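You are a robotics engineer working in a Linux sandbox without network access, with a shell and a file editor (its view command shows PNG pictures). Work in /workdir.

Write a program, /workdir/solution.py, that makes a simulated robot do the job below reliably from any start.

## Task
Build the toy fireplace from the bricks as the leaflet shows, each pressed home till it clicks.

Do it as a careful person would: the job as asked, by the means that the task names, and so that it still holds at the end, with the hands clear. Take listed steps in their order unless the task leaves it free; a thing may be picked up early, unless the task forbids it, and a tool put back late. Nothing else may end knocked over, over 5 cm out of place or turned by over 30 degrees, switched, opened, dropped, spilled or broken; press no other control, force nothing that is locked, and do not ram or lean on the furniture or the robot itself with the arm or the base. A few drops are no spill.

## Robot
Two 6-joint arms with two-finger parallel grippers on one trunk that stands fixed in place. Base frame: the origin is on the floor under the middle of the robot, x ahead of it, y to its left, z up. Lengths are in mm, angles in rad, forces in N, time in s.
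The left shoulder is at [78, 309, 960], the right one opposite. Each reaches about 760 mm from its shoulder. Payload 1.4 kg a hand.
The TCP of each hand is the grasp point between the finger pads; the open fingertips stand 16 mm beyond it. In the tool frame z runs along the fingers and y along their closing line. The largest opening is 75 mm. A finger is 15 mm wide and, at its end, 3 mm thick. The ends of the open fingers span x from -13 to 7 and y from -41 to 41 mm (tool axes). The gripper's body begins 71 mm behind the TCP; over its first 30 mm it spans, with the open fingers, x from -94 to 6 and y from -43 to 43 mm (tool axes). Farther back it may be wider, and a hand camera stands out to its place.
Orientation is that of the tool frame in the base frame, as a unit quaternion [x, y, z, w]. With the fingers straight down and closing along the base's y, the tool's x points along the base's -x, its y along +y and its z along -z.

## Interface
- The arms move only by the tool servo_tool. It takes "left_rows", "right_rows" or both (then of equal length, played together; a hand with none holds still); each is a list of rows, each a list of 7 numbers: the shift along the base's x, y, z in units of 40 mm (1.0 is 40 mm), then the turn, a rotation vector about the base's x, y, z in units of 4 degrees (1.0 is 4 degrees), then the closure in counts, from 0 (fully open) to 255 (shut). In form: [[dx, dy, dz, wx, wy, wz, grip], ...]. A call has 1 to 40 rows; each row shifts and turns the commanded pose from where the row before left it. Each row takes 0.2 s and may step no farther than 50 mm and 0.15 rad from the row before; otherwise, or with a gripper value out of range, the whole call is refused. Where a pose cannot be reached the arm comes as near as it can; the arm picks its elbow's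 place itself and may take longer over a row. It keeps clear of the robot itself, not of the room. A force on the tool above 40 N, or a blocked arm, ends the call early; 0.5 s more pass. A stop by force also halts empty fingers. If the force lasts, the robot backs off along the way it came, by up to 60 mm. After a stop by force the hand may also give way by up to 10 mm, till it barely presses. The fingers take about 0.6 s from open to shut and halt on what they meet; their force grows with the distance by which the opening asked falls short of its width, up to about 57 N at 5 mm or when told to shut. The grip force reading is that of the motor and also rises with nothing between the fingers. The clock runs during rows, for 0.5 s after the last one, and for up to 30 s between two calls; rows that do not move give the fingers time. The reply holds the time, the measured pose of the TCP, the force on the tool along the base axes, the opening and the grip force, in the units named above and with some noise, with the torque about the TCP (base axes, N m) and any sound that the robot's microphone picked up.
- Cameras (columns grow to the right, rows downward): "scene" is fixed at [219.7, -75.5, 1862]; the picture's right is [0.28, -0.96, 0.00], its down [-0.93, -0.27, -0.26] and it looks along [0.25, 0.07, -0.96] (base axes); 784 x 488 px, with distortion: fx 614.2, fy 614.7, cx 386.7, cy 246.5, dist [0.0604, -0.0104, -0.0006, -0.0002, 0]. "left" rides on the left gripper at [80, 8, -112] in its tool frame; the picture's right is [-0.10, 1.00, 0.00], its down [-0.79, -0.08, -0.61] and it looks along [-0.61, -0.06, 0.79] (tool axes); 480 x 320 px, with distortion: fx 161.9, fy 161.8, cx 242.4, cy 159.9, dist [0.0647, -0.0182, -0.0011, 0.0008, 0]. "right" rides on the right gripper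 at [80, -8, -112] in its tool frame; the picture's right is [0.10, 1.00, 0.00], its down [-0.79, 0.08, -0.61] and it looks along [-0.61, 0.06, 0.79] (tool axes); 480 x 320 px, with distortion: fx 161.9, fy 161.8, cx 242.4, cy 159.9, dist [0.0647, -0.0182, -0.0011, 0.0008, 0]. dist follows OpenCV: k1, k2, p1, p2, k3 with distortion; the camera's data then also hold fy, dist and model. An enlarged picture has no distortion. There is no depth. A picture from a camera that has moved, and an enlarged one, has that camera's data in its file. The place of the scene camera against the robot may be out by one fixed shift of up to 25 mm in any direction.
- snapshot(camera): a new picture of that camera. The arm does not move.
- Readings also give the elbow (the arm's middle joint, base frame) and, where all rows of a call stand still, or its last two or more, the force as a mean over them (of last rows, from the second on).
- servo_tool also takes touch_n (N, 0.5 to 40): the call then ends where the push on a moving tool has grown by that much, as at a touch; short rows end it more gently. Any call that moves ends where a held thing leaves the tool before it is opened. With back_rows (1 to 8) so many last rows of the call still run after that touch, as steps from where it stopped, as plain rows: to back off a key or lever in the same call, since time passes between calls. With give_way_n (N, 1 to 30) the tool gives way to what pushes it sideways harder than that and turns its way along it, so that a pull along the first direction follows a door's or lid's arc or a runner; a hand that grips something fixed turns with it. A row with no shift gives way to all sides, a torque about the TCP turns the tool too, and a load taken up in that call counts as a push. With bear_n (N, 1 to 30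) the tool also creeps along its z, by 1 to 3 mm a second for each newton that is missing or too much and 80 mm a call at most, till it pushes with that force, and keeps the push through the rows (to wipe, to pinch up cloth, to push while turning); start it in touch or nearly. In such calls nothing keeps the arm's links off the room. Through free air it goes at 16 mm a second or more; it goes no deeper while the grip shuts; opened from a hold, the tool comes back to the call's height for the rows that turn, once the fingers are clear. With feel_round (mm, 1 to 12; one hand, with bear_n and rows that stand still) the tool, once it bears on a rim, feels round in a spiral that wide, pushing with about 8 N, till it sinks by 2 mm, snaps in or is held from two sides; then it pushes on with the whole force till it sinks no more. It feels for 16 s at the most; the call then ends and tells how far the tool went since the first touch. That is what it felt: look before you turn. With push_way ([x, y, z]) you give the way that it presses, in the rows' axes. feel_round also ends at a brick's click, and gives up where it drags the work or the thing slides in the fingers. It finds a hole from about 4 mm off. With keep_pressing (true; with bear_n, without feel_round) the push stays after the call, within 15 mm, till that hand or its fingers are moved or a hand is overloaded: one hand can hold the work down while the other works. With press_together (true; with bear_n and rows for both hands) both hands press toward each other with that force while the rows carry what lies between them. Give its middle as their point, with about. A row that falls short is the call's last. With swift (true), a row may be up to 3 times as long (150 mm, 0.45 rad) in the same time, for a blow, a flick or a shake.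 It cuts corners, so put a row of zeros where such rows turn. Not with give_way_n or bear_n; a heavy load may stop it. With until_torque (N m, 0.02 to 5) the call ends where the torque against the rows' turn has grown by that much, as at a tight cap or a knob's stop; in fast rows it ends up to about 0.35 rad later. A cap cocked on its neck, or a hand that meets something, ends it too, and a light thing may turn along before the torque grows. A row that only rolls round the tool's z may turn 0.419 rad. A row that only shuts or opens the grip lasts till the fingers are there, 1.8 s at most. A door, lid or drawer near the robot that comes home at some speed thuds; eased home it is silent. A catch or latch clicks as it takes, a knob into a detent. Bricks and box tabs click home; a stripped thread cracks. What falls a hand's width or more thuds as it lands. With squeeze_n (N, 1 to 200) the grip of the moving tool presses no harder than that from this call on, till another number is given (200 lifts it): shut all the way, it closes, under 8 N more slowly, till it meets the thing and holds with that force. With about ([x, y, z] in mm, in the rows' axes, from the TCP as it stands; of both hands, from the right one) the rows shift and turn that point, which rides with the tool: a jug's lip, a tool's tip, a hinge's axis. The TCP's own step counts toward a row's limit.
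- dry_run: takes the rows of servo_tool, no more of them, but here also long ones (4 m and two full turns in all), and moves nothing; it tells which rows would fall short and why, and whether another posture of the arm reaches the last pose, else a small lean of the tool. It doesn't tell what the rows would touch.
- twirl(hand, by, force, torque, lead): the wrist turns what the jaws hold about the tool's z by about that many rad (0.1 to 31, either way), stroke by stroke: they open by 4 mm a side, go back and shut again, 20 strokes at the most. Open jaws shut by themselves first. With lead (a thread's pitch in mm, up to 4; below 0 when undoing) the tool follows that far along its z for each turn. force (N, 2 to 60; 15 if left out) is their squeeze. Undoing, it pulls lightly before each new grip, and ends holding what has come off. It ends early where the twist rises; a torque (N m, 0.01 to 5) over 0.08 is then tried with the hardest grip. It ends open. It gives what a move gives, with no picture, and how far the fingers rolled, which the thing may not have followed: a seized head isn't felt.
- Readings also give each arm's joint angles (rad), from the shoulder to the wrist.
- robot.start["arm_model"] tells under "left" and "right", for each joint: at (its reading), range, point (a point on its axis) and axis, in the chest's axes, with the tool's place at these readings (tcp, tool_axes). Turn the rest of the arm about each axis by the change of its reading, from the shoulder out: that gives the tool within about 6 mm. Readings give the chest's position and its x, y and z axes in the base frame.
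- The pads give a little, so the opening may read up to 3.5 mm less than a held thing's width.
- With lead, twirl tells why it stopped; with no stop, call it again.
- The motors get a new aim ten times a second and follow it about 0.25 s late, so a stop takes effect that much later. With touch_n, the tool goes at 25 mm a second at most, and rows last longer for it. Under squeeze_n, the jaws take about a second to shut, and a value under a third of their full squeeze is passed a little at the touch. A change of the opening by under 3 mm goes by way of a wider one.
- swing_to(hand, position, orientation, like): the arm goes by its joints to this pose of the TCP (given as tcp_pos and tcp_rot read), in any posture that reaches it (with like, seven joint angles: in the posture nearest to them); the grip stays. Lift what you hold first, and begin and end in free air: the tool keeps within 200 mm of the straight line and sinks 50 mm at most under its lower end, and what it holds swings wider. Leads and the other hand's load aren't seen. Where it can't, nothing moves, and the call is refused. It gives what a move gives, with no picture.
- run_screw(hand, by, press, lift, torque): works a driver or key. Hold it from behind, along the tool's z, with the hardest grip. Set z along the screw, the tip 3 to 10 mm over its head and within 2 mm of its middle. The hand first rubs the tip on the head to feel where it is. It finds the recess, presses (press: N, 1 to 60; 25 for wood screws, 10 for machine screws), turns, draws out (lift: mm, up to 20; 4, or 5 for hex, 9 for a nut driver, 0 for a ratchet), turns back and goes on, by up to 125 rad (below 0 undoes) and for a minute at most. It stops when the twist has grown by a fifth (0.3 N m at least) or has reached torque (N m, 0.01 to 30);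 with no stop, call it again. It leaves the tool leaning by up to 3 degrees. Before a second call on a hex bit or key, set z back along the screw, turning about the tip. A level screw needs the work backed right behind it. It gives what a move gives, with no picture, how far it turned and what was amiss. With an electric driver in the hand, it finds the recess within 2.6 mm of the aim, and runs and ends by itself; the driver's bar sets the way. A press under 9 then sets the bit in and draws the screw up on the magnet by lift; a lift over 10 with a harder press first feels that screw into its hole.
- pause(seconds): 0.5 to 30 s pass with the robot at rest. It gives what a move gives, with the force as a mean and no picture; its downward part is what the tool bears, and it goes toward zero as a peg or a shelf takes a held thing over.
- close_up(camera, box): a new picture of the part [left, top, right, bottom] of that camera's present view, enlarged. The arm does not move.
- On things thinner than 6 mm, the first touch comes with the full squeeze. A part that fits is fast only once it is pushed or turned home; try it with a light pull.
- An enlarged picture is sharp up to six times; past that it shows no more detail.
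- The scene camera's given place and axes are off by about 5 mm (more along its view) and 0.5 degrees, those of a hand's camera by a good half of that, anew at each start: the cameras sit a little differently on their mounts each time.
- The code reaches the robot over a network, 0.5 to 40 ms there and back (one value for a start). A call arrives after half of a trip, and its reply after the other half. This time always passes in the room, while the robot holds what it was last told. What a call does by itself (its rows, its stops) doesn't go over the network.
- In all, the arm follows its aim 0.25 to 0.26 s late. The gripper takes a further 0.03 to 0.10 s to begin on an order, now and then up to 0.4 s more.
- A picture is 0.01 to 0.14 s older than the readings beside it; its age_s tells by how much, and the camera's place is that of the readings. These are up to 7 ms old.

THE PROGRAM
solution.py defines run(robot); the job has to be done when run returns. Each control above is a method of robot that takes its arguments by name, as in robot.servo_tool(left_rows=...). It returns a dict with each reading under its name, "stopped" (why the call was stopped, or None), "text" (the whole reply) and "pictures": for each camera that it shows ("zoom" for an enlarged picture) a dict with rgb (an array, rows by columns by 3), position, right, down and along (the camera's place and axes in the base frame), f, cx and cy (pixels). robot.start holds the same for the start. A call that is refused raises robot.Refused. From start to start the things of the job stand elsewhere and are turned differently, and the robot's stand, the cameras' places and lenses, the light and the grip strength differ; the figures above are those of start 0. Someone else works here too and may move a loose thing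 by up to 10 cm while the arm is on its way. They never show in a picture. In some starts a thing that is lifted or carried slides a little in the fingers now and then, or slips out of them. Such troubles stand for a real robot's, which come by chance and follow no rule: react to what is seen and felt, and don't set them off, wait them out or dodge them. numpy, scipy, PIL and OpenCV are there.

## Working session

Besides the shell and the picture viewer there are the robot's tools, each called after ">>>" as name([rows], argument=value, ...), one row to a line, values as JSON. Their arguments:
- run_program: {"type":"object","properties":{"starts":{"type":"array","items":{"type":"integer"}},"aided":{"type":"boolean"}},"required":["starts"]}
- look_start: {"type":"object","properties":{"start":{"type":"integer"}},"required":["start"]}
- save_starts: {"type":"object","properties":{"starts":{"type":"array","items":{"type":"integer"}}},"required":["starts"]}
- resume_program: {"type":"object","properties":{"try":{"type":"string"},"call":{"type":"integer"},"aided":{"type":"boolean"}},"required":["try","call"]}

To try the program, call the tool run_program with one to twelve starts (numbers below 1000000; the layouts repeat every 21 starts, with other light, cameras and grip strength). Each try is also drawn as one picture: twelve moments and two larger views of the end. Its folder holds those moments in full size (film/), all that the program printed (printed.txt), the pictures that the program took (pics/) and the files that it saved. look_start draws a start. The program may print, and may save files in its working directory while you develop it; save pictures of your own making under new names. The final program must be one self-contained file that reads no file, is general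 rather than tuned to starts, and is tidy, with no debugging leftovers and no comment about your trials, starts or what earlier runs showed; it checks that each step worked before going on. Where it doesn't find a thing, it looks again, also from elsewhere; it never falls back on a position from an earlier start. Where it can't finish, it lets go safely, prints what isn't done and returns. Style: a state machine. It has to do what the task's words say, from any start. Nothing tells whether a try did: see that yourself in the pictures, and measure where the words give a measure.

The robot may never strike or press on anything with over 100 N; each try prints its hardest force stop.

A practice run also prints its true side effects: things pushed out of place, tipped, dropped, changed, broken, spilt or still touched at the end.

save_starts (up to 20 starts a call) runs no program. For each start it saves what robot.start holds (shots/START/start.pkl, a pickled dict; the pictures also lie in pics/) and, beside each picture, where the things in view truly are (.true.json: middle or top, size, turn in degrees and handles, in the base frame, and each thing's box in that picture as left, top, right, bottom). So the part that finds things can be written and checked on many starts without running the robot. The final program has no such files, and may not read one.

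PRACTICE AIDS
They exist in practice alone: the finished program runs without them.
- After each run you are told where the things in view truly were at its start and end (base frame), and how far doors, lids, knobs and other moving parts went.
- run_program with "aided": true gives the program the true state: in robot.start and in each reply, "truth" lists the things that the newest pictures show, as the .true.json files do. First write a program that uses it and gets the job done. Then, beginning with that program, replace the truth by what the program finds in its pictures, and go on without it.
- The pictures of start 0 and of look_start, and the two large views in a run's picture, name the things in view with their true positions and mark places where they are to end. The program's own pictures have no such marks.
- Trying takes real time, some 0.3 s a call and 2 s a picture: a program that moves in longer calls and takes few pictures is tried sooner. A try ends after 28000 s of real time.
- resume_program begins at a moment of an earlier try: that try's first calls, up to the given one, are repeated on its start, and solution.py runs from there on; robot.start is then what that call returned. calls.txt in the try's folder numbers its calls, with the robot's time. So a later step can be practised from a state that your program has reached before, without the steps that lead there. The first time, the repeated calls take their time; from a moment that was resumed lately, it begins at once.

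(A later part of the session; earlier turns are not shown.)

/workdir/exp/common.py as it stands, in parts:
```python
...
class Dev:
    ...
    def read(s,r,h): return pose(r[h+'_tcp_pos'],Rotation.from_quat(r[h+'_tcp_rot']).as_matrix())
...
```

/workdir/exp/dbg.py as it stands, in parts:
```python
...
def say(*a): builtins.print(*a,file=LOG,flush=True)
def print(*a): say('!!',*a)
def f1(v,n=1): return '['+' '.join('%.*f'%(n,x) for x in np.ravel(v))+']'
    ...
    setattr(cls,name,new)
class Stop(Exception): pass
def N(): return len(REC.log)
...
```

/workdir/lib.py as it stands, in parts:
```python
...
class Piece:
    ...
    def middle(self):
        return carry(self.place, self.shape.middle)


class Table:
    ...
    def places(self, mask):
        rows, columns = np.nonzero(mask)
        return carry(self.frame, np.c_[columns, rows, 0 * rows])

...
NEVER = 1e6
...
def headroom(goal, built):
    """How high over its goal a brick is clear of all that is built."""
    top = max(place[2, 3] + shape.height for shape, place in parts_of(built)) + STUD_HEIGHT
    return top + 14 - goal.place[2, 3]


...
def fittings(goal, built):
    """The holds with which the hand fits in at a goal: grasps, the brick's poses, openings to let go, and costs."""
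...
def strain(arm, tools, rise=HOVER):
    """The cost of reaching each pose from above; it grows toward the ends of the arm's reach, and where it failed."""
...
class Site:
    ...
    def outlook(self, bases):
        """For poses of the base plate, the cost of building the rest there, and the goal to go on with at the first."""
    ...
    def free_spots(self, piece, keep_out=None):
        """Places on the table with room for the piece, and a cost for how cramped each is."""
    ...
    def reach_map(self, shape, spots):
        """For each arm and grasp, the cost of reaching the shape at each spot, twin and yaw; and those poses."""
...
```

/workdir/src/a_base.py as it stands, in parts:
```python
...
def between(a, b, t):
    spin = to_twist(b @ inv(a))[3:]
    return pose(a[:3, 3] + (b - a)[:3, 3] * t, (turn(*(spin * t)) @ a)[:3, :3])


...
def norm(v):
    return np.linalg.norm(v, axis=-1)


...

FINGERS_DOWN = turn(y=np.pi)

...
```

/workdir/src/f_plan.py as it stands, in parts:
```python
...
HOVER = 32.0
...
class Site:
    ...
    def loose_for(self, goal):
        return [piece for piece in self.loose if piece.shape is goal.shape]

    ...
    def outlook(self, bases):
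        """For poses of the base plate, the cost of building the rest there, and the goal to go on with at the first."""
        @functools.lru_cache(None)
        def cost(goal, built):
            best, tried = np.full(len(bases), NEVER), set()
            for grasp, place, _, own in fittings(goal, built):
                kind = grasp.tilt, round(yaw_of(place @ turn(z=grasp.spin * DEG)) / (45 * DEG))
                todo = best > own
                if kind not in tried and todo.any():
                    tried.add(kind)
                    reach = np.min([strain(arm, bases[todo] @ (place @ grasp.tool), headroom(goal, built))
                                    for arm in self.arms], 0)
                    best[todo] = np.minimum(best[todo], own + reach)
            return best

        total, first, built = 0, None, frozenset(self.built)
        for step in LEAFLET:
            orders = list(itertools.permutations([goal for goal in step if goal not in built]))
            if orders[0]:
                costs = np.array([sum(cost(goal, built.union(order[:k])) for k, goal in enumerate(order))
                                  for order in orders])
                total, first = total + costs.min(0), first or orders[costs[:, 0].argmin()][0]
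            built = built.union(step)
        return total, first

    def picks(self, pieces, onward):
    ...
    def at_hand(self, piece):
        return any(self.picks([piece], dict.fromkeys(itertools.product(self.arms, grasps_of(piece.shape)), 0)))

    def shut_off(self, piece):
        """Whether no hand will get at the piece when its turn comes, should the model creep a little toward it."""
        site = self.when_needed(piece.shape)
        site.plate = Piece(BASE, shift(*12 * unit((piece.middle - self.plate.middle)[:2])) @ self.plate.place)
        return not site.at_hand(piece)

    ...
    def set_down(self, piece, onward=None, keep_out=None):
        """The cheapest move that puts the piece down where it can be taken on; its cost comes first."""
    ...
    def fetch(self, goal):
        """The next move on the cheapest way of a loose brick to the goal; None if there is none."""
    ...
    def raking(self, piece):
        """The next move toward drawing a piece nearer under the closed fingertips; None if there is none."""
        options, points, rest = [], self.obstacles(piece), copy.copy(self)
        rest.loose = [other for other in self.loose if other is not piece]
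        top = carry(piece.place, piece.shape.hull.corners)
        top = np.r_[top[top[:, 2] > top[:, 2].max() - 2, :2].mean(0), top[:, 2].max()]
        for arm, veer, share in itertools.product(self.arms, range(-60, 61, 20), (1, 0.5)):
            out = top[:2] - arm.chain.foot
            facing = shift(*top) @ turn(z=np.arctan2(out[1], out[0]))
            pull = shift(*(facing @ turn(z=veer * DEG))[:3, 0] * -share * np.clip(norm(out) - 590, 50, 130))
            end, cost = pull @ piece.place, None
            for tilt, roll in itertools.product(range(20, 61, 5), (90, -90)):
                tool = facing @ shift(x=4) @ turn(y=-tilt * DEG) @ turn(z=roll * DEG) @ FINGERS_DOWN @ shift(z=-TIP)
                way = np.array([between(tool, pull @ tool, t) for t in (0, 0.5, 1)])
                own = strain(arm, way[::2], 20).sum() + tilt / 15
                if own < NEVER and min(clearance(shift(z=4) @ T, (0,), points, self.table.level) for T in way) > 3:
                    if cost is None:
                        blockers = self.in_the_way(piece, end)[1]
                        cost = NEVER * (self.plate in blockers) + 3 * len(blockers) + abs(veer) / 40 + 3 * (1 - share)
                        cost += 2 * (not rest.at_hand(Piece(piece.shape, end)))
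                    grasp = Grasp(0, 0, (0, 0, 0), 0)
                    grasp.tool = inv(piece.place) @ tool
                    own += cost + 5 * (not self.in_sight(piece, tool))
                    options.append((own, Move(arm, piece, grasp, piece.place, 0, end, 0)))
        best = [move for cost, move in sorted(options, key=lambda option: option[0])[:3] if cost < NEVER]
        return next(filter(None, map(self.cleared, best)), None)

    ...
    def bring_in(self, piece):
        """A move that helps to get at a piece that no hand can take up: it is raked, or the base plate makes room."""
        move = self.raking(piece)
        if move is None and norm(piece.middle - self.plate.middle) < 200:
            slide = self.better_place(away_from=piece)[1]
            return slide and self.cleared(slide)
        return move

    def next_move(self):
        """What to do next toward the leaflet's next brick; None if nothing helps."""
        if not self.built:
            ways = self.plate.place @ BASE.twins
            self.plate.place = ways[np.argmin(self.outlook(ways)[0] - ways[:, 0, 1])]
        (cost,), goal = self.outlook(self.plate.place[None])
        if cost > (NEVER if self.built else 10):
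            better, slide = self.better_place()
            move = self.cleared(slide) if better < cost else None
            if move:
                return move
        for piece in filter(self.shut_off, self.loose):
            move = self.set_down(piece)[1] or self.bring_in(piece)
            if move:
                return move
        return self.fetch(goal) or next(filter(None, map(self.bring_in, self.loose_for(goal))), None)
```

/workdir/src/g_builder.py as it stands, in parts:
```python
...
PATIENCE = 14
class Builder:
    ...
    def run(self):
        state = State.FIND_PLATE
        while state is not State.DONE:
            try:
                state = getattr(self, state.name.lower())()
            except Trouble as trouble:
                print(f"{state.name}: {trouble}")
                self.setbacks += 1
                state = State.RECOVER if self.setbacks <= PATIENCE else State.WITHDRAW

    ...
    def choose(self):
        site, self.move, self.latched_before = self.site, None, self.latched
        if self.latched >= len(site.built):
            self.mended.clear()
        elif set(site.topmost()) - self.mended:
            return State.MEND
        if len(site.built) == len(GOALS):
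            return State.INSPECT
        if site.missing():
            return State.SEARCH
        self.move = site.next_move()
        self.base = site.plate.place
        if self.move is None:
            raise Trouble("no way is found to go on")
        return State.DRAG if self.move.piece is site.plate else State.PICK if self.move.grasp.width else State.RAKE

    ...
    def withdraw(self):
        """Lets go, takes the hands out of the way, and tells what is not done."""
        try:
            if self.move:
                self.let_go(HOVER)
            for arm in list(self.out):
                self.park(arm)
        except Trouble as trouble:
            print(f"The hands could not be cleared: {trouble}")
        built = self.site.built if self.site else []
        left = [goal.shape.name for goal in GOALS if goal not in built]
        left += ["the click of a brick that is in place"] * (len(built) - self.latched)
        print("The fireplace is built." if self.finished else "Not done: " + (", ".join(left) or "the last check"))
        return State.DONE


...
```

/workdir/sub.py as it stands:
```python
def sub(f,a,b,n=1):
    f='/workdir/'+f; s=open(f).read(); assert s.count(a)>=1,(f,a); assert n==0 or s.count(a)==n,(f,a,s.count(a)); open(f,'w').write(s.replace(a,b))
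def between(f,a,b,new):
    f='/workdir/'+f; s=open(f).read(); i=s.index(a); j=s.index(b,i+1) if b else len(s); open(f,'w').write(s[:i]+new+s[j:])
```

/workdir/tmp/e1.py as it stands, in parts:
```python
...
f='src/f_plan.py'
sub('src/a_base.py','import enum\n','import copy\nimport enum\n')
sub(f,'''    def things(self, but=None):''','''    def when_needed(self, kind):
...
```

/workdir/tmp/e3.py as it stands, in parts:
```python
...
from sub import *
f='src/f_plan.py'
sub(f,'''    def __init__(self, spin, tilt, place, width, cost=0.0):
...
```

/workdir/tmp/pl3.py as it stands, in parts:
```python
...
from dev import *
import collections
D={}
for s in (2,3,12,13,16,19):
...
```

```bash
cd /workdir && sed -e 's/^        kind=.drag/        if not m.grasp.width and site.at_hand(m.piece): dbg(site,m)\n&/' tmp/pl3.py > tmp/pl4.py && cat > tmp/hdr.py <<'EOF'
def dbg(site,m):
    goal=site.outlook(site.plate.place[None])[1]; onward={}
    for (grasp, place, release, cost), arm in itertools.product(fittings(goal, frozenset(site.built)), site.arms):
        cost = cost + strain(arm, site.plate.place @ place @ grasp.tool, headroom(goal, site.built))
        if cost < onward.get((arm, grasp), NEVER): onward[arm, grasp]=cost
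    print([(a.side,g.spin,g.tilt,round(float(c),1)) for (a,g),c in onward.items()][:12])
    sp,cr=site.free_spots(m.piece); print(len(sp), sp[(abs(sp[:,1])<160)][:,:2])
    print([(p.shape.name,p.middle[:2].round()) for p in site.loose])
    reach,poses=site.reach_map(m.piece.shape,sp)
    for a in site.arms:
        ok=np.min([reach[h].min(1) for h in reach if h[0] is a and (a.side=='left' or h in onward)],0)<NEVER
        print(a.side,ok[abs(sp[:,1])<160].sum(1))
    sys.exit()
EOF
python3 - <<'EOF'
s=open('/workdir/tmp/pl4.py').read(); s=s.replace('import collections\n','import collections\n'+open('/workdir/tmp/hdr.py').read()); open('/workdir/tmp/pl4.py','w').write(s)
EOF
./py tmp/pl4.py 22 23 | tr -s ' \n' ' ' | cut -c1-3500
```

```text
[('right', 0, 0, 0.0), ('right', 0, 0, 0.3), ('right', 0, 0, 0.3), ('right', 0, 10, 0.4), ('right', 0, -10, 0.7), ('right', 0, 10, 0.7), ('right', 0, 10, 0.7), ('right', 0, -10, 1.3), ('right', 0, -10, 0.7), ('right', 0, 0, 0.8), ('right', 0, 0, 1.1), ('right', 0, 0, 1.1)] 188 [] [('black 1x4 brick', array([492., 212.])), ('orange sloped brick', array([ 457., -167.])), ('beige 2x3 plate', array([ 546., -328.])), ('beige 2x3 plate', array([584., 98.])), ('red 2x2 brick', array([ 553., -397.])), ('red 2x2 brick', array([554., 44.])), ('red 2x2 brick', array([574., -78.])), ('red 2x2 brick', array([629., 232.])), ('white arch', array([ 652., -385.])), ('white 1x2 brick', array([ 420., -100.])), ('white 1x2 brick', array([575., -12.])), ('brown 2x4 plate', array([500., -51.])), ('brown 2x4 plate', array([ 486., -402.])), ('grey sloped brick', array([471., 155.])), ('grey sloped brick', array([ 500., -120.])), ('grey 2x2 brick', array([483., 63.])), ('yellow round brick', array([ 535., -463.])), ('yellow round brick', array([ 586., -447.]))]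 left [] right [] 
```

```bash
cd /workdir && cat > tmp/e4.py <<'EOF'
import sys; sys.path.insert(0,'/workdir')
from sub import *
f='src/f_plan.py'
sub(f,'''    def next_move(self):''','''    def make_room(self):
        """A move that takes a brick off the part of the table where one arm hands over to the other."""
        spots = self.table.places(self.table.inset > 40)
        middle = spots[np.max([norm(spots[:, :2] - arm.chain.foot) for arm in self.arms], 0).argmin()]
        zone = spots[norm(spots - middle) < 90]
        crowd = sorted(self.loose, key=lambda piece: norm(piece.middle - middle))
        return first(self.set_down(piece, keep_out=zone)[1] for piece in crowd if norm(piece.middle - middle) < 100)

    def next_move(self):''')
between(f,'''        for piece in filter(self.shut_off''',None,'''        return (first(self.set_down(piece)[1] or self.bring_in(piece) for piece in self.loose if self.shut_off(piece))
                or self.fetch(goal)
                or first(self.bring_in(piece) for piece in self.loose_for(goal) if not self.at_hand(piece))
                or self.make_room())
''')
sub(f,'''return next(filter(None, map(self.cleared, best)), None)''','''return first(map(self.cleared, best))''')
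sub(f,'''total, first, built = 0, None, frozenset(self.built)''','''total, next_goal, built = 0, None, frozenset(self.built)''')
sub(f,'''total, first = total + costs.min(0), first or orders''','''total, next_goal = total + costs.min(0), next_goal or orders''')
sub(f,'''        return total, first
''','''        return total, next_goal
''')
sub('src/a_base.py','''FINGERS_DOWN =''','''def first(options):
    return next(filter(None, options), None)


FINGERS_DOWN =''')
sub('src/g_builder.py','''        self.base = site.plate.place
        if self.move is None:
''','''        self.base = site.plate.place
        self.setbacks += 0.25
        if self.move is None or self.setbacks > PATIENCE:
''')
EOF
./py tmp/e4.py; grep -n "\bfirst\b" src/*.py | grep -v '"""'
```

```text
src/a_base.py:89:def first(options):
src/d_arm.py:49:        first = start["pictures"][side]
src/d_arm.py:50:        self.view, self.bulge = Picture(first), np.array(first.get("dist", [0, 0]))[:2]
src/d_arm.py:137:        for first in range(0, len(rows), 40):
src/d_arm.py:139:                reply = self.robot.servo_tool(**{self.side + "_rows": rows[first:first + 40]})
src/e_table.py:134:    for yaw, first in itertools.product(np.arange(0, shape.period - 0.1, np.pi / 2), own):
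src/e_table.py:135:        T = shift(*studs[0]) @ turn(z=np.arctan2(nearest[1], nearest[0]) + yaw) @ shift(*-first)
src/f_plan.py:379:        return first(map(self.cleared, best))
src/f_plan.py:415:        return first(self.set_down(piece, keep_out=zone)[1] for piece in crowd if norm(piece.middle - middle) < 100)
src/f_plan.py:428:        return (first(self.set_down(piece)[1] or self.bring_in(piece) for piece in self.loose if self.shut_off(piece))
src/f_plan.py:430:                or first(self.bring_in(piece) for piece in self.loose_for(goal) if not self.at_hand(piece))
```

```bash
cd /workdir && sed -i 's/def first(/def first_of(/' src/a_base.py && sed -i 's/\bfirst(/first_of(/' src/f_plan.py && cat > tmp/e5.py <<'EOF'
import sys; sys.path.insert(0,'/workdir')
from sub import *
f='src/g_builder.py'
sub(f,'''            except Trouble as trouble:
                print(f"{state.name}: {trouble}")''','''            except Exception as trouble:
                print(f"{state.name}: {trouble}")''')
between(f,'''        """Lets go, takes the hands''','''        built = self.site.built if''','''        """Puts down what is held, takes the hands out of the way, and tells what is not done."""
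        move, steps = self.move, [functools.partial(self.park, arm) for arm in self.out]
        if move:
            move.target = move.start
            steps[:0] = [self.set_down] * (move.holding and not move.placed) + [functools.partial(self.let_go, HOVER)]
        for step in steps:
            try:
                step()
            except Exception as trouble:
                print(f"WITHDRAW: {trouble}")
''')
sub('exp/dbg.py','''def print(*a): say('!!',*a)''','''import sys
def print(*a):
    say('!!',*a)
    if sys.exc_info()[0] not in (None,Trouble): say('!! EXC',traceback.format_exc()[-1200:])''')
sub('exp/dbg.py','class Stop(Exception)','class Stop(BaseException)')
EOF
./py tmp/e5.py; ./build.sh rec dbg cfg; (timeout 300 ./py tmp/pl3.py 22 26 > tmp/o1.txt 2>&1 &  timeout 300 ./py tmp/pl2.py 2 19 16 12 > tmp/o2.txt 2>&1; wait); cat tmp/o1.txt; grep -v "^  place" tmp/o2.txt | cut -c1-130
```

```text
22 16 [ 660. -128.   49.] {'relay': 13, 'drag': 1, 'rake': 1, 'place': 19} 70s max 16.2
23 19 [492.  88.  16.] {'drag': 1, 'rake': 2, 'place': 19, 'relay': 12} 56s max 5.8
24 2 [ 511. -193.   95.] {'rake': 3, 'relay': 9, 'place': 19} 42s max 3.7
25 3 [ 466. -171.   76.] {'relay': 10, 'place': 19} 39s max 2.8
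===== 2 [ 527.69 -183.06  739.63    0.      0.     89.69] ['white arch', 'grey sloped brick'] [13.75  9.82]
  relay grey sloped brick    right spin 270 tilt 30 [0.  0.  6.5] [ 630. -164.] [ 620. -320.  105.] 2.3s
  rake  red 2x2 brick        left  spin 0 tilt 0 [ 3.52 -1.9  23.45] [713.  79.] [619. 111.  10.] 3.4s
  relay red 2x2 brick        left  spin 0 tilt 0 [0.  0.  7.5] [470. 290.] [480.   0.  75.] 3.0s
  relay red 2x2 brick        left  spin 0 tilt 30 [ 0.  0. 11.] [619. 111.] [460. -20. -45.] 2.2s
  relay red 2x2 brick        left  spin 0 tilt 40 [ 0.  0. 12.] [593.  23.] [480. -20. -45.] 1.8s
  NONE white arch []
  relay brown 2x4 plate      left  spin 0 tilt 0 [0. 0. 3.] [431. 203.] [420.  60. -60.] 1.2s
  relay grey sloped brick    right spin 270 tilt 30 [0.  0.  6.5] [ 620. -320.] [ 560. -340.   75.] 2.1s
  NONE grey sloped brick []
  relay yellow round brick   left  spin 0 tilt -20 [-1.5   0.    9.89] [546.  45.] [480. -40.  75.] 1.5s
  relay yellow round brick   left  spin 0 tilt 40 [-1.5  0.  12. ] [691. 164.] [500. -40.   0.] 0.9s
===== 19 [472.28  73.9  740.16   0.     0.    41.65] ['grey sloped brick'] [6.93 7.42]
  relay red 2x2 brick        left  spin 0 tilt 40 [ 0.  0. 12.] [644.  68.] [380. 160.  15.] 1.5s
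  rake  black 1x4 brick      left  spin 0 tilt 0 [ 2.38 -3.21 23.45] [676. 151.] [627. 163.  40.] 2.6s
  rake  beige 2x3 plate      left  spin 0 tilt 0 [-2.71 -2.95 10.65] [751. 363.] [648. 354. 138.] 3.9s
  relay black 1x4 brick      left  spin 90 tilt 30 [ 0.  0. 11.] [627. 163.] [400. 320.   0.] 2.0s
  relay beige 2x3 plate      left  spin 90 tilt 40 [0.  0.  7.5] [648. 354.] [420. 320. -45.] 1.7s
  relay white arch           right spin 0 tilt -10 [0.   0.   8.72] [ 583. -163.] [ 400. -100.   60.] 1.0s
  NONE grey sloped brick []
  NONE grey sloped brick []
  relay grey 2x2 brick       right spin 0 tilt 0 [0.  0.  7.5] [ 480. -321.] [400. -80.  60.] 1.0s
===== 16 [673.52 -97.75 738.06   0.     0.    77.46] ['white arch'] [19000000. 19000000.]
  relay beige 2x3 plate      right spin 90 tilt 0 [0. 0. 3.] [ 481. -108.] [440.  20.  60.] 6.9s
  relay beige 2x3 plate      right spin 0 tilt 0 [0. 0. 3.] [ 461. -248.] [ 460. -320.   30.] 7.9s
  drag  green base plate     right spin 90 tilt 30 [ 64.  -35.5  10.5] [674. -98.] [ 494. -178. -103.] 8.9s
     -> [7.86 5.96]
  rake  red 2x2 brick        right spin 0 tilt 0 [ 2.3  -3.27 23.45] [ 735. -402.] [ 644. -388.   46.] 3.1s
  relay orange sloped brick  right spin 90 tilt 40 [0.  0.  7.5] [ 672. -260.] [ 560. -300. -120.] 3.2s
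  relay red 2x2 brick        left  spin 0 tilt 20 [0.   0.   9.89] [609. 212.] [460. -20.  15.] 2.7s
  relay red 2x2 brick        left  spin 0 tilt 30 [ 0.  0. 11.] [635. 284.] [460. -20. -45.] 1.8s
  relay red 2x2 brick        left  spin 0 tilt 40 [ 0.  0. 12.] [628.  68.] [460. -20.  30.] 1.8s
  NONE white arch []
  relay white 1x2 brick      left  spin 0 tilt 0 [0.  0.  7.5] [452. 241.] [ 460.    0. -135.] 1.6s
  relay brown 2x4 plate      left  spin 0 tilt 10 [0.   0.   4.22] [510.  85.] [460.   0. -60.] 1.6s
  relay brown 2x4 plate      left  spin 0 tilt 10 [0.   0.   4.22] [534. 297.] [460.   0. -60.] 1.2s
  relay grey sloped brick    right spin 180 tilt 20 [0.   0.   9.89] [ 543. -494.] [ 500. -340. -105.] 1.8s
  relay yellow round brick   left  spin 0 tilt 20 [-1.5   0.    9.89] [575. 145.] [480. -20.   0.] 0.7s
===== 12 [ 547.19 -206.54  739.67    0.      0.     88.81] [] [     15.24 2000014.95]
  drag  green base plate     right spin 270 tilt 10 [-0.    3.5   8.22] [ 547. -207.] [ 527. -227.   89.] 5.9s
     -> [7.07 6.84]
  rake  white 1x2 brick      left  spin 0 tilt 0 [-3.98  0.41 23.45] [732.  37.] [611.  85. 165.] 3.5s
  relay black 1x4 brick      left  spin 0 tilt 10 [0.   0.   8.72] [534. 241.] [400. -60.   0.] 2.1s
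  relay beige 2x3 plate      left  spin 0 tilt 40 [0.  0.  7.5] [705. 215.] [400. -80. -75.] 1.8s
  relay white arch           right spin 0 tilt 40 [-6.  0. 12.] [ 674. -247.] [ 440. -420.  -45.] 1.3s
  relay white 1x2 brick      left  spin 0 tilt 30 [ 0.  0. 11.] [611.  85.] [ 420. -100.  -45.] 1.8s
  relay brown 2x4 plate      left  spin 0 tilt 10 [0.   0.   4.22] [494.  50.] [460.  20. -75.] 1.4s
  relay grey sloped brick    right spin 180 tilt 30 [ 0.  0. 11.] [ 637. -373.] [ 560. -380. -120.] 2.3s
  relay yellow round brick   right spin 0 tilt 40 [-1.5  0.  12. ] [ 653. -129.] [500. -80.   0.] 1.2s
```

>>> run_program(starts=[0,13,9,19,2,16], aided=true)

```text
start 0: the program ran to its end; ended at 1325 s after 813 calls; force stops 0; side effects: none; picture: runs/018_start0/film.png
truly, at the start (base frame, mm): green base plate middle [513.0, -189.0, 745.0], turned 11.0 degrees; black one-by-four brick middle [440.0, 114.0, 752.0], turned 2.0 degrees; black one-by-four brick middle [504.0, -386.0, 752.0], turned 1.0 degrees; orange two-by-two sloped brick middle [650.0, -438.0, 752.0], turned -59.0 degrees; beige two-by-three building plate middle [674.0, -12.0, 745.0], turned 171.0 degrees; beige two-by-three building plate middle [436.0, -562.0, 745.0], turned 89.0 degrees; red two-by-two brick middle [426.0, 19.0, 752.0], turned 54.0 degrees; red two-by-two brick middle [413.0, 202.0, 752.0], turned -71.0 degrees; red two-by-two brick middle [575.0, -72.0, 752.0], turned -59.0 degrees; red two-by-two brick middle [544.0, -483.0, 752.0], turned 84.0 degrees; white two-by-six arch brick middle [624.0, -349.0, 752.0], turned -61.0 degrees; white one-by-two brick middle [376.0, -468.0, 752.0], turned -131.0 degrees; white one-by-two brick middle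 [545.0, 119.0, 752.0], turned 24.0 degrees; brown two-by-four building plate middle [535.0, 255.0, 745.0], turned -16.0 degrees; brown two-by-four building plate middle [618.0, 272.0, 745.0], turned 74.0 degrees; grey two-by-two sloped brick middle [480.0, -432.0, 752.0], turned -125.0 degrees
truly, at the end (base frame, mm): green base plate middle [469.0, -196.0, 745.0], turned 2.0 degrees; black one-by-four brick middle [470.0, -236.0, 777.0], turned 2.0 degrees; black one-by-four brick middle [470.0, -236.0, 758.0], turned 2.0 degrees; orange two-by-two sloped brick middle [469.0, -212.0, 758.0], turned 92.0 degrees; beige two-by-three building plate middle [492.0, -179.0, 752.0], turned 2.0 degrees; beige two-by-three building plate middle [444.0, -181.0, 752.0], turned 2.0 degrees; red two-by-two brick middle [517.0, -210.0, 758.0], turned -177.0 degrees; red two-by-two brick middle [517.0, -210.0, 777.0], turned -88.0 degrees; red two-by-two brick middle [421.0, -214.0, 777.0], turned 2.0 degrees; red two-by-two brick middle [421.0, -214.0, 758.0], turned 92.0 degrees; white two-by-six arch brick middle [469.0, -212.0, 796.0], turned -178.0 degrees; white one-by-two brick middle [413.0, -215.0, 796.0], turned 92.0 degrees; white one-by-two brick middle [525.0, -210.0, 796.0], turned -88.0 degrees; brown two-by-four building plate middle [501.0, -211.0, 809.0], turned -178.0 degrees; brown two-by-four building plate middle [437.0, -214.0, 809.0], turned -178.0 degrees; grey two-by-two sloped brick middle [453.0, -213.0, 822.0], turned -178.0 degrees
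built 19 latched 19 finished True calls 813 real 2027

start 13: the program ran to its end; ended at 1221 s after 752 calls; force stops 0; side effects: none; picture: runs/018_start13/film.png
truly, at the start (base frame, mm): green base plate middle [486.0, -8.0, 745.0], turned 125.0 degrees; black one-by-four brick middle [411.0, 336.0, 752.0], turned -4.0 degrees; black one-by-four brick middle [524.0, -385.0, 752.0], turned 5.0 degrees; orange two-by-two sloped brick middle [363.0, -54.0, 752.0], turned -141.0 degrees; beige two-by-three building plate middle [678.0, -13.0, 745.0], turned 92.0 degrees; beige two-by-three building plate middle [485.0, -327.0, 745.0], turned -92.0 degrees; red two-by-two brick middle [675.0, 310.0, 752.0], turned -172.0 degrees; red two-by-two brick middle [646.0, 99.0, 752.0], turned -164.0 degrees; red two-by-two brick middle [432.0, 157.0, 752.0], turned 100.0 degrees; red two-by-two brick middle [616.0, -86.0, 752.0], turned -162.0 degrees; white two-by-six arch brick middle [502.0, -189.0, 752.0], turned -87.0 degrees; white one-by-two brick middle [600.0, -318.0, 752.0], turned 98.0 degrees; white one-by-two brick middle [557.0, 121.0, 752.0], turned -179.0 degrees; brown two-by-four building plate middle [550.0, 346.0, 745.0], turned 107.0 degrees; brown two-by-four building plate middle [565.0, 210.0, 745.0], turned -46.0 degrees; grey two-by-two sloped brick middle [693.0, -275.0, 752.0], turned -86.0 degrees
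truly, at the end (base frame, mm): green base plate middle [451.0, -16.0, 745.0], turned 128.0 degrees; black one-by-four brick middle [419.0, -40.0, 758.0], turned -52.0 degrees; black one-by-four brick middle [420.0, -40.0, 777.0], turned 128.0 degrees; orange two-by-two sloped brick middle [438.0, -25.0, 758.0], turned 38.0 degrees; beige two-by-three building plate middle [478.0, -25.0, 752.0], turned 128.0 degrees; beige two-by-three building plate middle [449.0, 13.0, 752.0], turned 128.0 degrees; red two-by-two brick middle [468.0, -63.0, 777.0], turned 128.0 degrees; red two-by-two brick middle [409.0, 12.0, 777.0], turned -142.0 degrees; red two-by-two brick middle [468.0, -63.0, 758.0], turned -142.0 degrees; red two-by-two brick middle [409.0, 12.0, 758.0], turned -142.0 degrees; white two-by-six arch brick middle [438.0, -25.0, 796.0], turned 128.0 degrees; white one-by-two brick middle [473.0, -70.0, 796.0], turned 38.0 degrees; white one-by-two brick middle [404.0, 19.0, 796.0], turned -142.0 degrees; brown two-by-four building plate middle [419.0, 0.0, 809.0], turned -52.0 degrees; brown two-by-four building plate middle [458.0, -51.0, 809.0], turned -52.0 degrees; grey two-by-two sloped brick middle [429.0, -13.0, 822.0], turned 128.0 degrees
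built 19 latched 19 finished True calls 752 real 1893

start 9: the program ran to its end; ended at 1360 s after 860 calls; force stops 0; side effects: none; picture: runs/018_start9/film.png
truly, at the start (base frame, mm): green base plate middle [548.0, -183.0, 745.0], turned -108.0 degrees; black one-by-four brick middle [440.0, 319.0, 752.0], turned -100.0 degrees; black one-by-four brick middle [628.0, -434.0, 752.0], turned -87.0 degrees; orange two-by-two sloped brick middle [565.0, -526.0, 752.0], turned 4.0 degrees; beige two-by-three building plate middle [405.0, 181.0, 745.0], turned -153.0 degrees; beige two-by-three building plate middle [484.0, -49.0, 745.0], turned -171.0 degrees; red two-by-two brick middle [626.0, -52.0, 752.0], turned 4.0 degrees; red two-by-two brick middle [604.0, 219.0, 752.0], turned -132.0 degrees; red two-by-two brick middle [424.0, 97.0, 752.0], turned 111.0 degrees; red two-by-two brick middle [493.0, -487.0, 752.0], turned -115.0 degrees; white two-by-six arch brick middle [472.0, -348.0, 752.0], turned 54.0 degrees; white one-by-two brick middle [650.0, -124.0, 752.0], turned -50.0 degrees; white one-by-two brick middle [573.0, -29.0, 752.0], turned -140.0 degrees; brown two-by-four building plate middle [498.0, 31.0, 745.0], turned -55.0 degrees; brown two-by-four building plate middle [684.0, 94.0, 745.0], turned -143.0 degrees; grey two-by-two sloped brick middle [583.0, -334.0, 752.0], turned 83.0 degrees
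truly, at the end (base frame, mm): green base plate middle [519.0, -200.0, 745.0], turned -106.0 degrees; black one-by-four brick middle [558.0, -211.0, 758.0], turned -106.0 degrees; black one-by-four brick middle [558.0, -211.0, 777.0], turned 74.0 degrees; orange two-by-two sloped brick middle [535.0, -205.0, 758.0], turned 164.0 degrees; beige two-by-three building plate middle [511.0, -173.0, 752.0], turned 74.0 degrees; beige two-by-three building plate middle [497.0, -219.0, 752.0], turned 74.0 degrees; red two-by-two brick middle [522.0, -251.0, 777.0], turned -16.0 degrees; red two-by-two brick middle [548.0, -159.0, 777.0], turned -16.0 degrees; red two-by-two brick middle [548.0, -159.0, 758.0], turned 74.0 degrees; red two-by-two brick middle [522.0, -251.0, 758.0], turned -106.0 degrees; white two-by-six arch brick middle [535.0, -205.0, 796.0], turned 74.0 degrees; white one-by-two brick middle [550.0, -151.0, 797.0], turned -16.0 degrees; white one-by-two brick middle [519.0, -259.0, 797.0], turned 164.0 degrees; brown two-by-four building plate middle [543.0, -174.0, 809.0], turned -106.0 degrees; brown two-by-four building plate middle [526.0, -236.0, 809.0], turned 74.0 degrees; grey two-by-two sloped brick middle [539.0, -189.0, 822.0], turned 74.0 degrees
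built 19 latched 19 finished True calls 860 real 2134

start 19: the program ran to its end; ended at 1208 s after 766 calls; force stops 0; side effects: none; picture: runs/018_start19/film.png
truly, at the start (base frame, mm): green base plate middle [472.0, 76.0, 745.0], turned 42.0 degrees; black one-by-four brick middle [671.0, 154.0, 752.0], turned -140.0 degrees; black one-by-four brick middle [500.0, -82.0, 752.0], turned -77.0 degrees; orange two-by-two sloped brick middle [401.0, -151.0, 752.0], turned 77.0 degrees; beige two-by-three building plate middle [750.0, 368.0, 745.0], turned 138.0 degrees; beige two-by-three building plate middle [568.0, -417.0, 745.0], turned -16.0 degrees; red two-by-two brick middle [506.0, 476.0, 752.0], turned 72.0 degrees; red two-by-two brick middle [633.0, 265.0, 752.0], turned 53.0 degrees; red two-by-two brick middle [639.0, 70.0, 752.0], turned -8.0 degrees; red two-by-two brick middle [561.0, -337.0, 752.0], turned 75.0 degrees; white two-by-six arch brick middle [581.0, -158.0, 752.0], turned -53.0 degrees; white one-by-two brick middle [427.0, -470.0, 752.0], turned -166.0 degrees; white one-by-two brick middle [549.0, 266.0, 752.0], turned -30.0 degrees; brown two-by-four building plate middle [534.0, 338.0, 745.0], turned -3.0 degrees; brown two-by-four building plate middle [464.0, 237.0, 745.0], turned -169.0 degrees; grey two-by-two sloped brick middle [411.0, -256.0, 752.0], turned -172.0 degrees
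truly, at the end (base frame, mm): green base plate middle [497.0, 65.0, 745.0], turned 42.0 degrees; black one-by-four brick middle [524.0, 35.0, 777.0], turned -138.0 degrees; black one-by-four brick middle [524.0, 35.0, 758.0], turned -138.0 degrees; orange two-by-two sloped brick middle [508.0, 53.0, 758.0], turned 132.0 degrees; beige two-by-three building plate middle [469.0, 61.0, 752.0], turned 42.0 degrees; beige two-by-three building plate middle [504.0, 93.0, 752.0], turned 42.0 degrees; red two-by-two brick middle [473.0, 21.0, 758.0], turned -48.0 degrees; red two-by-two brick middle [544.0, 85.0, 777.0], turned 42.0 degrees; red two-by-two brick middle [544.0, 85.0, 758.0], turned -48.0 degrees; red two-by-two brick middle [473.0, 21.0, 777.0], turned 132.0 degrees; white two-by-six arch brick middle [508.0, 53.0, 796.0], turned 42.0 degrees; white one-by-two brick middle [467.0, 15.0, 797.0], turned -47.0 degrees; white one-by-two brick middle [550.0, 91.0, 796.0], turned -48.0 degrees; brown two-by-four building plate middle [532.0, 74.0, 809.0], turned 42.0 degrees; brown two-by-four building plate middle [485.0, 31.0, 809.0], turned 42.0 degrees; grey two-by-two sloped brick middle [520.0, 64.0, 822.0], turned 42.0 degrees
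built 16 latched 16 finished False calls 766 real 1834

start 2: the program ran to its end; ended at 1411 s after 889 calls; force stops 0; side effects: none; picture: runs/018_start2/film.png
truly, at the start (base frame, mm): green base plate middle [531.0, -170.0, 745.0], turned -89.0 degrees; black one-by-four brick middle [405.0, 37.0, 752.0], turned 88.0 degrees; black one-by-four brick middle [539.0, -359.0, 752.0], turned -106.0 degrees; orange two-by-two sloped brick middle [475.0, -375.0, 752.0], turned 86.0 degrees; beige two-by-three building plate middle [491.0, -30.0, 745.0], turned 4.0 degrees; beige two-by-three building plate middle [423.0, -45.0, 745.0], turned 90.0 degrees; red two-by-two brick middle [708.0, 96.0, 752.0], turned -79.0 degrees; red two-by-two brick middle [463.0, 301.0, 752.0], turned -17.0 degrees; red two-by-two brick middle [590.0, 37.0, 752.0], turned 1.0 degrees; red two-by-two brick middle [621.0, -210.0, 752.0], turned 72.0 degrees; white two-by-six arch brick middle [371.0, -365.0, 752.0], turned -115.0 degrees; white one-by-two brick middle [381.0, -262.0, 752.0], turned 137.0 degrees; white one-by-two brick middle [650.0, -35.0, 752.0], turned -167.0 degrees; brown two-by-four building plate middle [426.0, 214.0, 745.0], turned -38.0 degrees; brown two-by-four building plate middle [406.0, -151.0, 745.0], turned -64.0 degrees; grey two-by-two sloped brick middle [454.0, -485.0, 752.0], turned -26.0 degrees
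truly, at the end (base frame, mm): green base plate middle [514.0, -163.0, 745.0], turned -91.0 degrees; black one-by-four brick middle [555.0, -163.0, 777.0], turned -91.0 degrees; black one-by-four brick middle [554.0, -163.0, 758.0], turned 89.0 degrees; orange two-by-two sloped brick middle [530.0, -163.0, 758.0], turned 179.0 degrees; beige two-by-three building plate middle [499.0, -138.0, 752.0], turned 89.0 degrees; beige two-by-three building plate middle [498.0, -186.0, 752.0], turned 89.0 degrees; red two-by-two brick middle [529.0, -211.0, 777.0], turned -1.0 degrees; red two-by-two brick middle [531.0, -115.0, 758.0], turned 89.0 degrees; red two-by-two brick middle [531.0, -115.0, 777.0], turned 89.0 degrees; red two-by-two brick middle [530.0, -211.0, 758.0], turned 89.0 degrees; white two-by-six arch brick middle [530.0, -163.0, 796.0], turned -91.0 degrees; white one-by-two brick middle [531.0, -107.0, 797.0], turned -1.0 degrees; white one-by-two brick middle [529.0, -219.0, 796.0], turned -1.0 degrees; brown two-by-four building plate middle [530.0, -195.0, 809.0], turned -91.0 degrees; brown two-by-four building plate middle [531.0, -131.0, 809.0], turned -91.0 degrees; grey two-by-two sloped brick middle [531.0, -147.0, 822.0], turned 89.0 degrees
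built 19 latched 19 finished True calls 889 real 2146

start 16: the program ran to its end; ended at 1282 s after 798 calls; force stops 0; side effects: none; picture: runs/018_start16/film.png
truly, at the start (base frame, mm): green base plate middle [664.0, -100.0, 745.0], turned 77.0 degrees; black one-by-four brick middle [483.0, -26.0, 752.0], turned -138.0 degrees; black one-by-four brick middle [539.0, -283.0, 752.0], turned 5.0 degrees; orange two-by-two sloped brick middle [663.0, -259.0, 752.0], turned -76.0 degrees; beige two-by-three building plate middle [430.0, 387.0, 745.0], turned -54.0 degrees; beige two-by-three building plate middle [455.0, -236.0, 745.0], turned 122.0 degrees; red two-by-two brick middle [621.0, 68.0, 752.0], turned -171.0 degrees; red two-by-two brick middle [600.0, 205.0, 752.0], turned 156.0 degrees; red two-by-two brick middle [627.0, 275.0, 752.0], turned -110.0 degrees; red two-by-two brick middle [724.0, -401.0, 752.0], turned 136.0 degrees; white two-by-six arch brick middle [449.0, -117.0, 752.0], turned 24.0 degrees; white one-by-two brick middle [470.0, -381.0, 752.0], turned 122.0 degrees; white one-by-two brick middle [450.0, 238.0, 752.0], turned 42.0 degrees; brown two-by-four building plate middle [528.0, 291.0, 745.0], turned 167.0 degrees; brown two-by-four building plate middle [503.0, 86.0, 745.0], turned -80.0 degrees; grey two-by-two sloped brick middle [533.0, -498.0, 752.0], turned 130.0 degrees
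truly, at the end (base frame, mm): green base plate middle [510.0, -144.0, 745.0], turned 122.0 degrees; black one-by-four brick middle [544.0, -123.0, 777.0], turned -58.0 degrees; black one-by-four brick middle [544.0, -123.0, 758.0], turned 122.0 degrees; orange two-by-two sloped brick middle [524.0, -136.0, 758.0], turned -148.0 degrees; beige two-by-three building plate middle [509.0, -173.0, 752.0], turned -58.0 degrees; beige two-by-three building plate middle [484.0, -132.0, 752.0], turned 122.0 degrees; red two-by-two brick middle [549.0, -177.0, 777.0], turned 32.0 degrees; red two-by-two brick middle [499.0, -95.0, 758.0], turned 122.0 degrees; red two-by-two brick middle [549.0, -177.0, 758.0], turned -148.0 degrees; red two-by-two brick middle [499.0, -95.0, 777.0], turned -58.0 degrees; white two-by-six arch brick middle [524.0, -136.0, 796.0], turned 122.0 degrees; white one-by-two brick middle [553.0, -183.0, 797.0], turned -148.0 degrees; white one-by-two brick middle [494.0, -88.0, 797.0], turned -148.0 degrees; brown two-by-four building plate middle [541.0, -163.0, 809.0], turned 122.0 degrees; brown two-by-four building plate middle [507.0, -109.0, 809.0], turned -58.0 degrees; grey two-by-two sloped brick middle [516.0, -122.0, 822.0], turned 122.0 degrees
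built 19 latched 19 finished True calls 798 real 1977
```

```bash
cd /workdir && ./st.py 018 | cut -c1-220; grep -n "!!" runs/018_start19/log.txt | head -30
```

```text
018_start0 gre~:D yel~: bei~:K ora~:K bla:nP bla~: bla:P ora~: ora:nP bei:n|P bei~: bei:n|P red:nP red:nP red~: red:P red~: red:nnpnP whi:P whi~: whi:P whi~: whi:P bro~: bro:P bro~: bro:P gre:P gre:nnpOr gre:P yel:OP yel
      783 !! CHECK: the base plate is not where it was
      812 !! The fireplace is built.
018_start13 gre~:D gre~:D bei~:K bei~: bla:nnP bla:P ora:nnP bei:n|P bei~: bei:n|P red~: red:P red~: red:nP red~: red:nP red~: red:nnP whi:npnP whi:nP whi:nnP bro:nP bro:P gre:P gre~: gre:nP gre:nP yel:nP yel:pnnP
      751 !! The fireplace is built.
018_start16 whi~: gre~:D red~:K bla:nP bla:npnpnnpnpnpnP ora~: ora:nnnP bei:n|P bei~: bei:|P red:nP red~: red:P red~: red:nP red~: red:nnnP whi:nP whi:nP whi~: whi:nP bro~: bro:nnP bro~: bro:nP gre:nP gre:nP gre:P yel:P 
      797 !! The fireplace is built.
018_start19 red~: bla~:K bei~:K bla:npnP bla~: bla:P ora:nnnpr|P bei~: bei:nn|P bei~: bei:nn|P red:nnP red:P red:nnP red:nP whi:nP whi~: whi:nP whi:nP bro:nP bro:P gre~: gre:nP gre~:! gre~: gre:nnOpOr|n yel:pr|!|!|!|!|!|
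      634 !! PICK: the grey sloped brick is not where it was
      728 !! PRESS: the yellow round brick is not seen at its place
      732 !! PRESS: the yellow round brick is not seen at its place
      736 !! PRESS: the yellow round brick is not seen at its place
      740 !! PRESS: the yellow round brick is not seen at its place
      744 !! PRESS: the yellow round brick is not seen at its place
      748 !! PRESS: the yellow round brick is not seen at its place
018_start2 gre~:D gre~: red~:K bla:nnP bla:npnpnpnpnP ora:nnP bei:n|P bei:n|P red~: red:P red:P red~: red:nP red~: red:nnP whi:npnpnpnpnpnpnP whi~: whi:nnnnP whi~: whi:nP bro:nnnP bro~: bro:nP gre:nOpR gre~: gre:OpOr|P y
      773 !! CARRY: the yellow round brick does not sit right in the fingers
      888 !! The fireplace is built.
018_start9 gre~:D whi~: bro~:K bla~: bla:nP bla~: bla:nnnOpOR ora~: ora:nnnP bei:|P bei~: bei:nnn|nP red:nnP red:nnnP red~: red:! red:nnP red:nnnP whi~: whi:OpR whi:npnP whi~: whi:nP bro~: bro:nP bro~: bro:nnP gre:npR gr
      416 !! PICK: the red 2x2 brick is not where it was
      859 !! The fireplace is built.
412:!! PICK: the grey sloped brick is not where it was
484:!! PRESS: the yellow round brick is not seen at its place
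488:!! PRESS: the yellow round brick is not seen at its place
492:!! PRESS: the yellow round brick is not seen at its place
496:!! PRESS: the yellow round brick is not seen at its place
500:!! PRESS: the yellow round brick is not seen at its place
504:!! PRESS: the yellow round brick is not seen at its place
```

```bash
cd /workdir && sed -n 455,520p runs/018_start19/log.txt | cut -c1-200; ls runs/018_start19/*.jpg | tail -22 | tr '\n' ' '
```

```text
    691 gauge [0.81 0.85 0.86] [-0.09 0.39 1.37] [0.5 -0.1 0.2] F 2 [498.7 65.7 739.8] -137.6
    693 gauge [0.81 1.00] [-0.99 0.18 0.89] [0.2 -0.2 0.4] F 1 [498.3 65.4 739.9] -137.7
    695 gauge [0.82 0.74 0.85] [-0.72 0.22 2.42] [-0.0 -0.9 0.2] F 4 [497.5 65.1 738.5] -137.7
    696 nudge [0.31 -0.08 0.00] 0.3
    697 gauge [0.81 0.83 0.86] [-0.79 0.16 2.65] [-0.2 -0.7 0.1] F 4 [497.1 64.2 738.7] -137.7
699 PRESS -> CHECK
    700 gauge [0.80 0.73 0.86] [0.05 0.18 0.91] [-0.0 -0.9 0.1] F -1 [497.6 64.0 739.8] -137.8
700 CHECK -> CHOOSE
700 CHOOSE -> PICK
===== 16 yellow round brick left spin 0 tilt -10 [-1.5 0.0 8.7] [476 387 45] GOAL
    702 sight [0.78] [1.4 0.7 32.1 0.0 -0.2 -0.0] z -0.7
    704 sight [0.83] [1.3 0.8 18.3 0.0 -0.3 -0.1] z -0.2
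    706 sight [0.81] [0.4 1.4 -1.2 0.0 -0.3 -0.1] z 0.5
708 PICK -> CARRY
    710 hand [0.75] [1.1 -0.3 -1.2 0.1 1.6 0.1] w 14.4
    711 model [0.83] [497.9 63.7 740.0] -137.9
    714 gauge [0.83 0.77] [1.46 1.34 12.67] [0.0 0.1 0.1] F 0 [498.8 66.0 739.6] -137.6 H [1.1 -0.3 -1.3 0.1 1.6 0.1]
714 CARRY -> SEAT
    716 gauge [0.82 0.77] [-0.19 -0.25 6.72] [-0.1 0.0 0.1] F 2 [499.1 66.2 739.5] -137.6 H [1.1 -0.3 -1.4 0.2 1.6 0.1]
    718 gauge [0.70 0.70 0.69] [1.42 -2.26 0.80] [-0.5 -0.5 -0.2] F 2 [497.9 65.0 739.2] -137.7 H [1.2 -0.3 -1.4 0.1 1.6 0.1]
    719 push 16 []
    720 gauge [0.81 0.73 0.73] [1.92 -2.09 0.25] [-0.4 -1.1 -0.3] F 6 [497.9 65.4 738.3] -137.6 H [1.8 -0.2 -2.0 0.4 0.6 0.1]
    721 rock 16 []
    722 gauge [0.81 0.72 0.80] [2.29 -1.90 0.20] [-0.3 -1.8 -0.1] F 6 [498.0 65.6 738.2] -137.6 H [2.4 -0.1 -1.9 0.7 -0.9 0.0]
725 SEAT -> CHECK
    726 gauge [0.81 0.42 0.58] [-0.44 -5.60 -0.80] [-0.7 -0.3 0.1] F -1 [498.8 66.0 739.6] -137.6
726 CHECK -> PRESS
    728 gauge [0.82 0.44 0.54] False [-0.1 0.1 0.0] F -2 [498.8 66.0 739.6] -137.6
728 PRESS -> None
!! PRESS: the yellow round brick is not seen at its place
730 RECOVER -> PRESS
    732 gauge [0.87 0.48 0.50] False [-0.1 0.0 -0.0] F -1 [498.8 66.0 739.6] -137.6
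732 PRESS -> None
!! PRESS: the yellow round brick is not seen at its place
734 RECOVER -> PRESS
    736 gauge [0.83 0.37 0.45] False [-0.1 -0.0 0.0] F -0 [498.8 66.0 739.6] -137.6
736 PRESS -> None
!! PRESS: the yellow round brick is not seen at its place
738 RECOVER -> PRESS
    740 gauge [0.84 0.40 0.47] False [-0.1 0.0 0.0] F 1 [498.8 66.0 739.6] -137.6
740 PRESS -> None
!! PRESS: the yellow round brick is not seen at its place
742 RECOVER -> PRESS
    744 gauge [0.81 0.34 0.39] False [0.0 0.0 -0.1] F -1 [498.8 66.0 739.6] -137.6
744 PRESS -> None
!! PRESS: the yellow round brick is not seen at its place
746 RECOVER -> PRESS
    748 gauge [0.83 0.44 0.43] False [-0.0 -0.1 -0.0] F -1 [498.8 66.0 739.6] -137.6
748 PRESS -> None
!! PRESS: the yellow round brick is not seen at its place
750 RECOVER -> CHOOSE
750 CHOOSE -> SEARCH
766 SEARCH -> SURVEY
  loose 2 missing ['yellow round brick'] doubts []
runs/018_start19/0691_gauge.jpg runs/018_start19/0693_gauge.jpg runs/018_start19/0695_gauge.jpg runs/018_start19/0697_gauge.jpg runs/018_start19/0700_gauge.jpg runs/018_start19/0702_sight.jpg runs/018_start19/0704_sight.jpg runs/018_start19/0706_sight.jpg runs/018_start19/0710_hand.jpg runs/018_start19/0711_model.jpg runs/018_start19/0714_gauge.jpg runs/018_start19/0716_gauge.jpg runs/018_start19/0718_gauge.jpg runs/018_start19/0720_gauge.jpg runs/018_start19/0722_gauge.jpg runs/018_start19/0726_gauge.jpg runs/018_start19/0728_gauge.jpg runs/018_start19/0732_gauge.jpg runs/018_start19/0736_gauge.jpg runs/018_start19/0740_gauge.jpg runs/018_start19/0744_gauge.jpg runs/018_start19/0748_gauge.jpg 
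```

```bash
cd /workdir && cat st.py mont.py lg.sh seg.sh; ./st.py 018 | grep ^018 | rev | cut -c1-110 | rev
```

```text
#!/usr/bin/env python3
# st.py RUNPREFIX : per-try statistics from log.txt
import sys,glob,re
for d in sorted(glob.glob('/workdir/runs/%s*'%sys.argv[1])):
    try: L=open(d+'/log.txt').read().split('\n')
    except Exception: print(d,'no log'); continue
    segs=[];cur=None
    for l in L:
        if l.startswith('====='):
            w=l.split(); cur=dict(n=w[1],name=w[2][:3]+('' if 'GOAL' in l else '~'),ev=''); segs.append(cur)
        elif cur is not None:
            if ' nudge ' in l: cur['ev']+='n'
            elif re.search(r'\d push ',l): cur['ev']+='P' if l.rstrip().endswith("'click']") else 'p'
            elif re.search(r'\d rock ',l): cur['ev']+='R' if l.rstrip().endswith("'click']") else 'r'
            elif '-> PRESS' in l: cur['ev']+='|'
            elif 'RAKE ->' in l: cur['ev']+='K'
            elif 'DRAG ->' in l: cur['ev']+='D'
            elif l.startswith('!!') and 'is built' not in l: cur['ev']+='!'
            if 'play' in l and 'pop' in l: cur['ev']+='O'
            if 'play' in l and 'thud' in l: cur['ev']+='T'
    print(d.split('/')[-1],' '.join('%s:%s'%(s['name'],s['ev']) for s in segs))
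    n=0
    for l in L:
        m=re.match(r'\s*(\d+) ',l)
        if m: n=m.group(1)
        if l.startswith('!!') or 'Traceback' in l: print('     ',n,l[:150])
import sys,cv2,numpy as np
cols=int(sys.argv[1]); w=int(sys.argv[2]); ims=[]
for f in sys.argv[3:]:
    im=cv2.resize(cv2.imread(f),(w,w*2//3),interpolation=cv2.INTER_AREA); cv2.putText(im,f.split('/')[-1][:-4],(3,14),0,.5,(0,255,255),1); ims.append(im)
while len(ims)%cols: ims.append(ims[0]*0)
cv2.imwrite('/workdir/tmp/a.png',np.vstack([np.hstack(ims[i:i+cols]) for i in range(0,len(ims),cols)]))
#!/bin/bash
# lg.sh run from to : log lines between call numbers
awk -v a=$2 -v b=$3 '{n=$1+0; if(n>0) c=n; if(c>=a&&c<=b) print}' /workdir/runs/$1/log.txt | sed -e 's/^ */ /' -e 's/-0\.0\b/0/g' -e 's/\b0\.\([0-9]\)/.\1/g'
seg () 
{ 
    awk -v k=$2 '/^=====/{p=($2==k && /GOAL/)} p' runs/$1/log.txt | grep '=====\|gauge\|nudge\|push\|rock\|play\|SEAT ->' | sed -e 's/^ */ /' -e 's/-0\.0\b/0/g' -e 's/\b0\.\([0-9]\)/.\1/g' -e 's/ H .*//' -e 's/gauge \[[^]]*\]//' -e 's/nudge \[[^]]*\]/nudge/'
}bash: rev: command not found
bash: rev: command not found
```

```bash
cd /workdir && R=runs/018_start19 && ./py mont.py 3 600 $R/0714_gauge.jpg $R/0716_gauge.jpg $R/0718_gauge.jpg $R/0722_gauge.jpg $R/0726_gauge.jpg $R/0732_gauge.jpg; ./st.py 018 | grep ^018 | sed 's/^\([^ ]*\).*\(.\{100\}\)$/\1 \2/'
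```

```text
018_start0 P whi:P whi~: whi:P whi~: whi:P bro~: bro:P bro~: bro:P gre:P gre:nnpOr gre:P yel:OP yel~: yel:nPO!|
018_start13  red:nP red~: red:nnP whi:npnP whi:nP whi:nnP bro:nP bro:P gre:P gre~: gre:nP gre:nP yel:nP yel:pnnP
018_start16 red:nnnP whi:nP whi:nP whi~: whi:nP bro~: bro:nnP bro~: bro:nP gre:nP gre:nP gre:P yel:P yel~: yel:P
018_start19 nP whi:nP whi~: whi:nP whi:nP bro:nP bro:P gre~: gre:nP gre~:! gre~: gre:nnOpOr|n yel:pr|!|!|!|!|!|!
018_start2  whi~: whi:nP bro:nnnP bro~: bro:nP gre:nOpR gre~: gre:OpOr|P yel~: yel:! yel:nP gre:nnP yel~: yel:P
018_start9  whi:npnP whi~: whi:nP bro~: bro:nP bro~: bro:nnP gre:npR gre:nnpOR yel~: yel:nP gre:nP yel~: yel:nP
```

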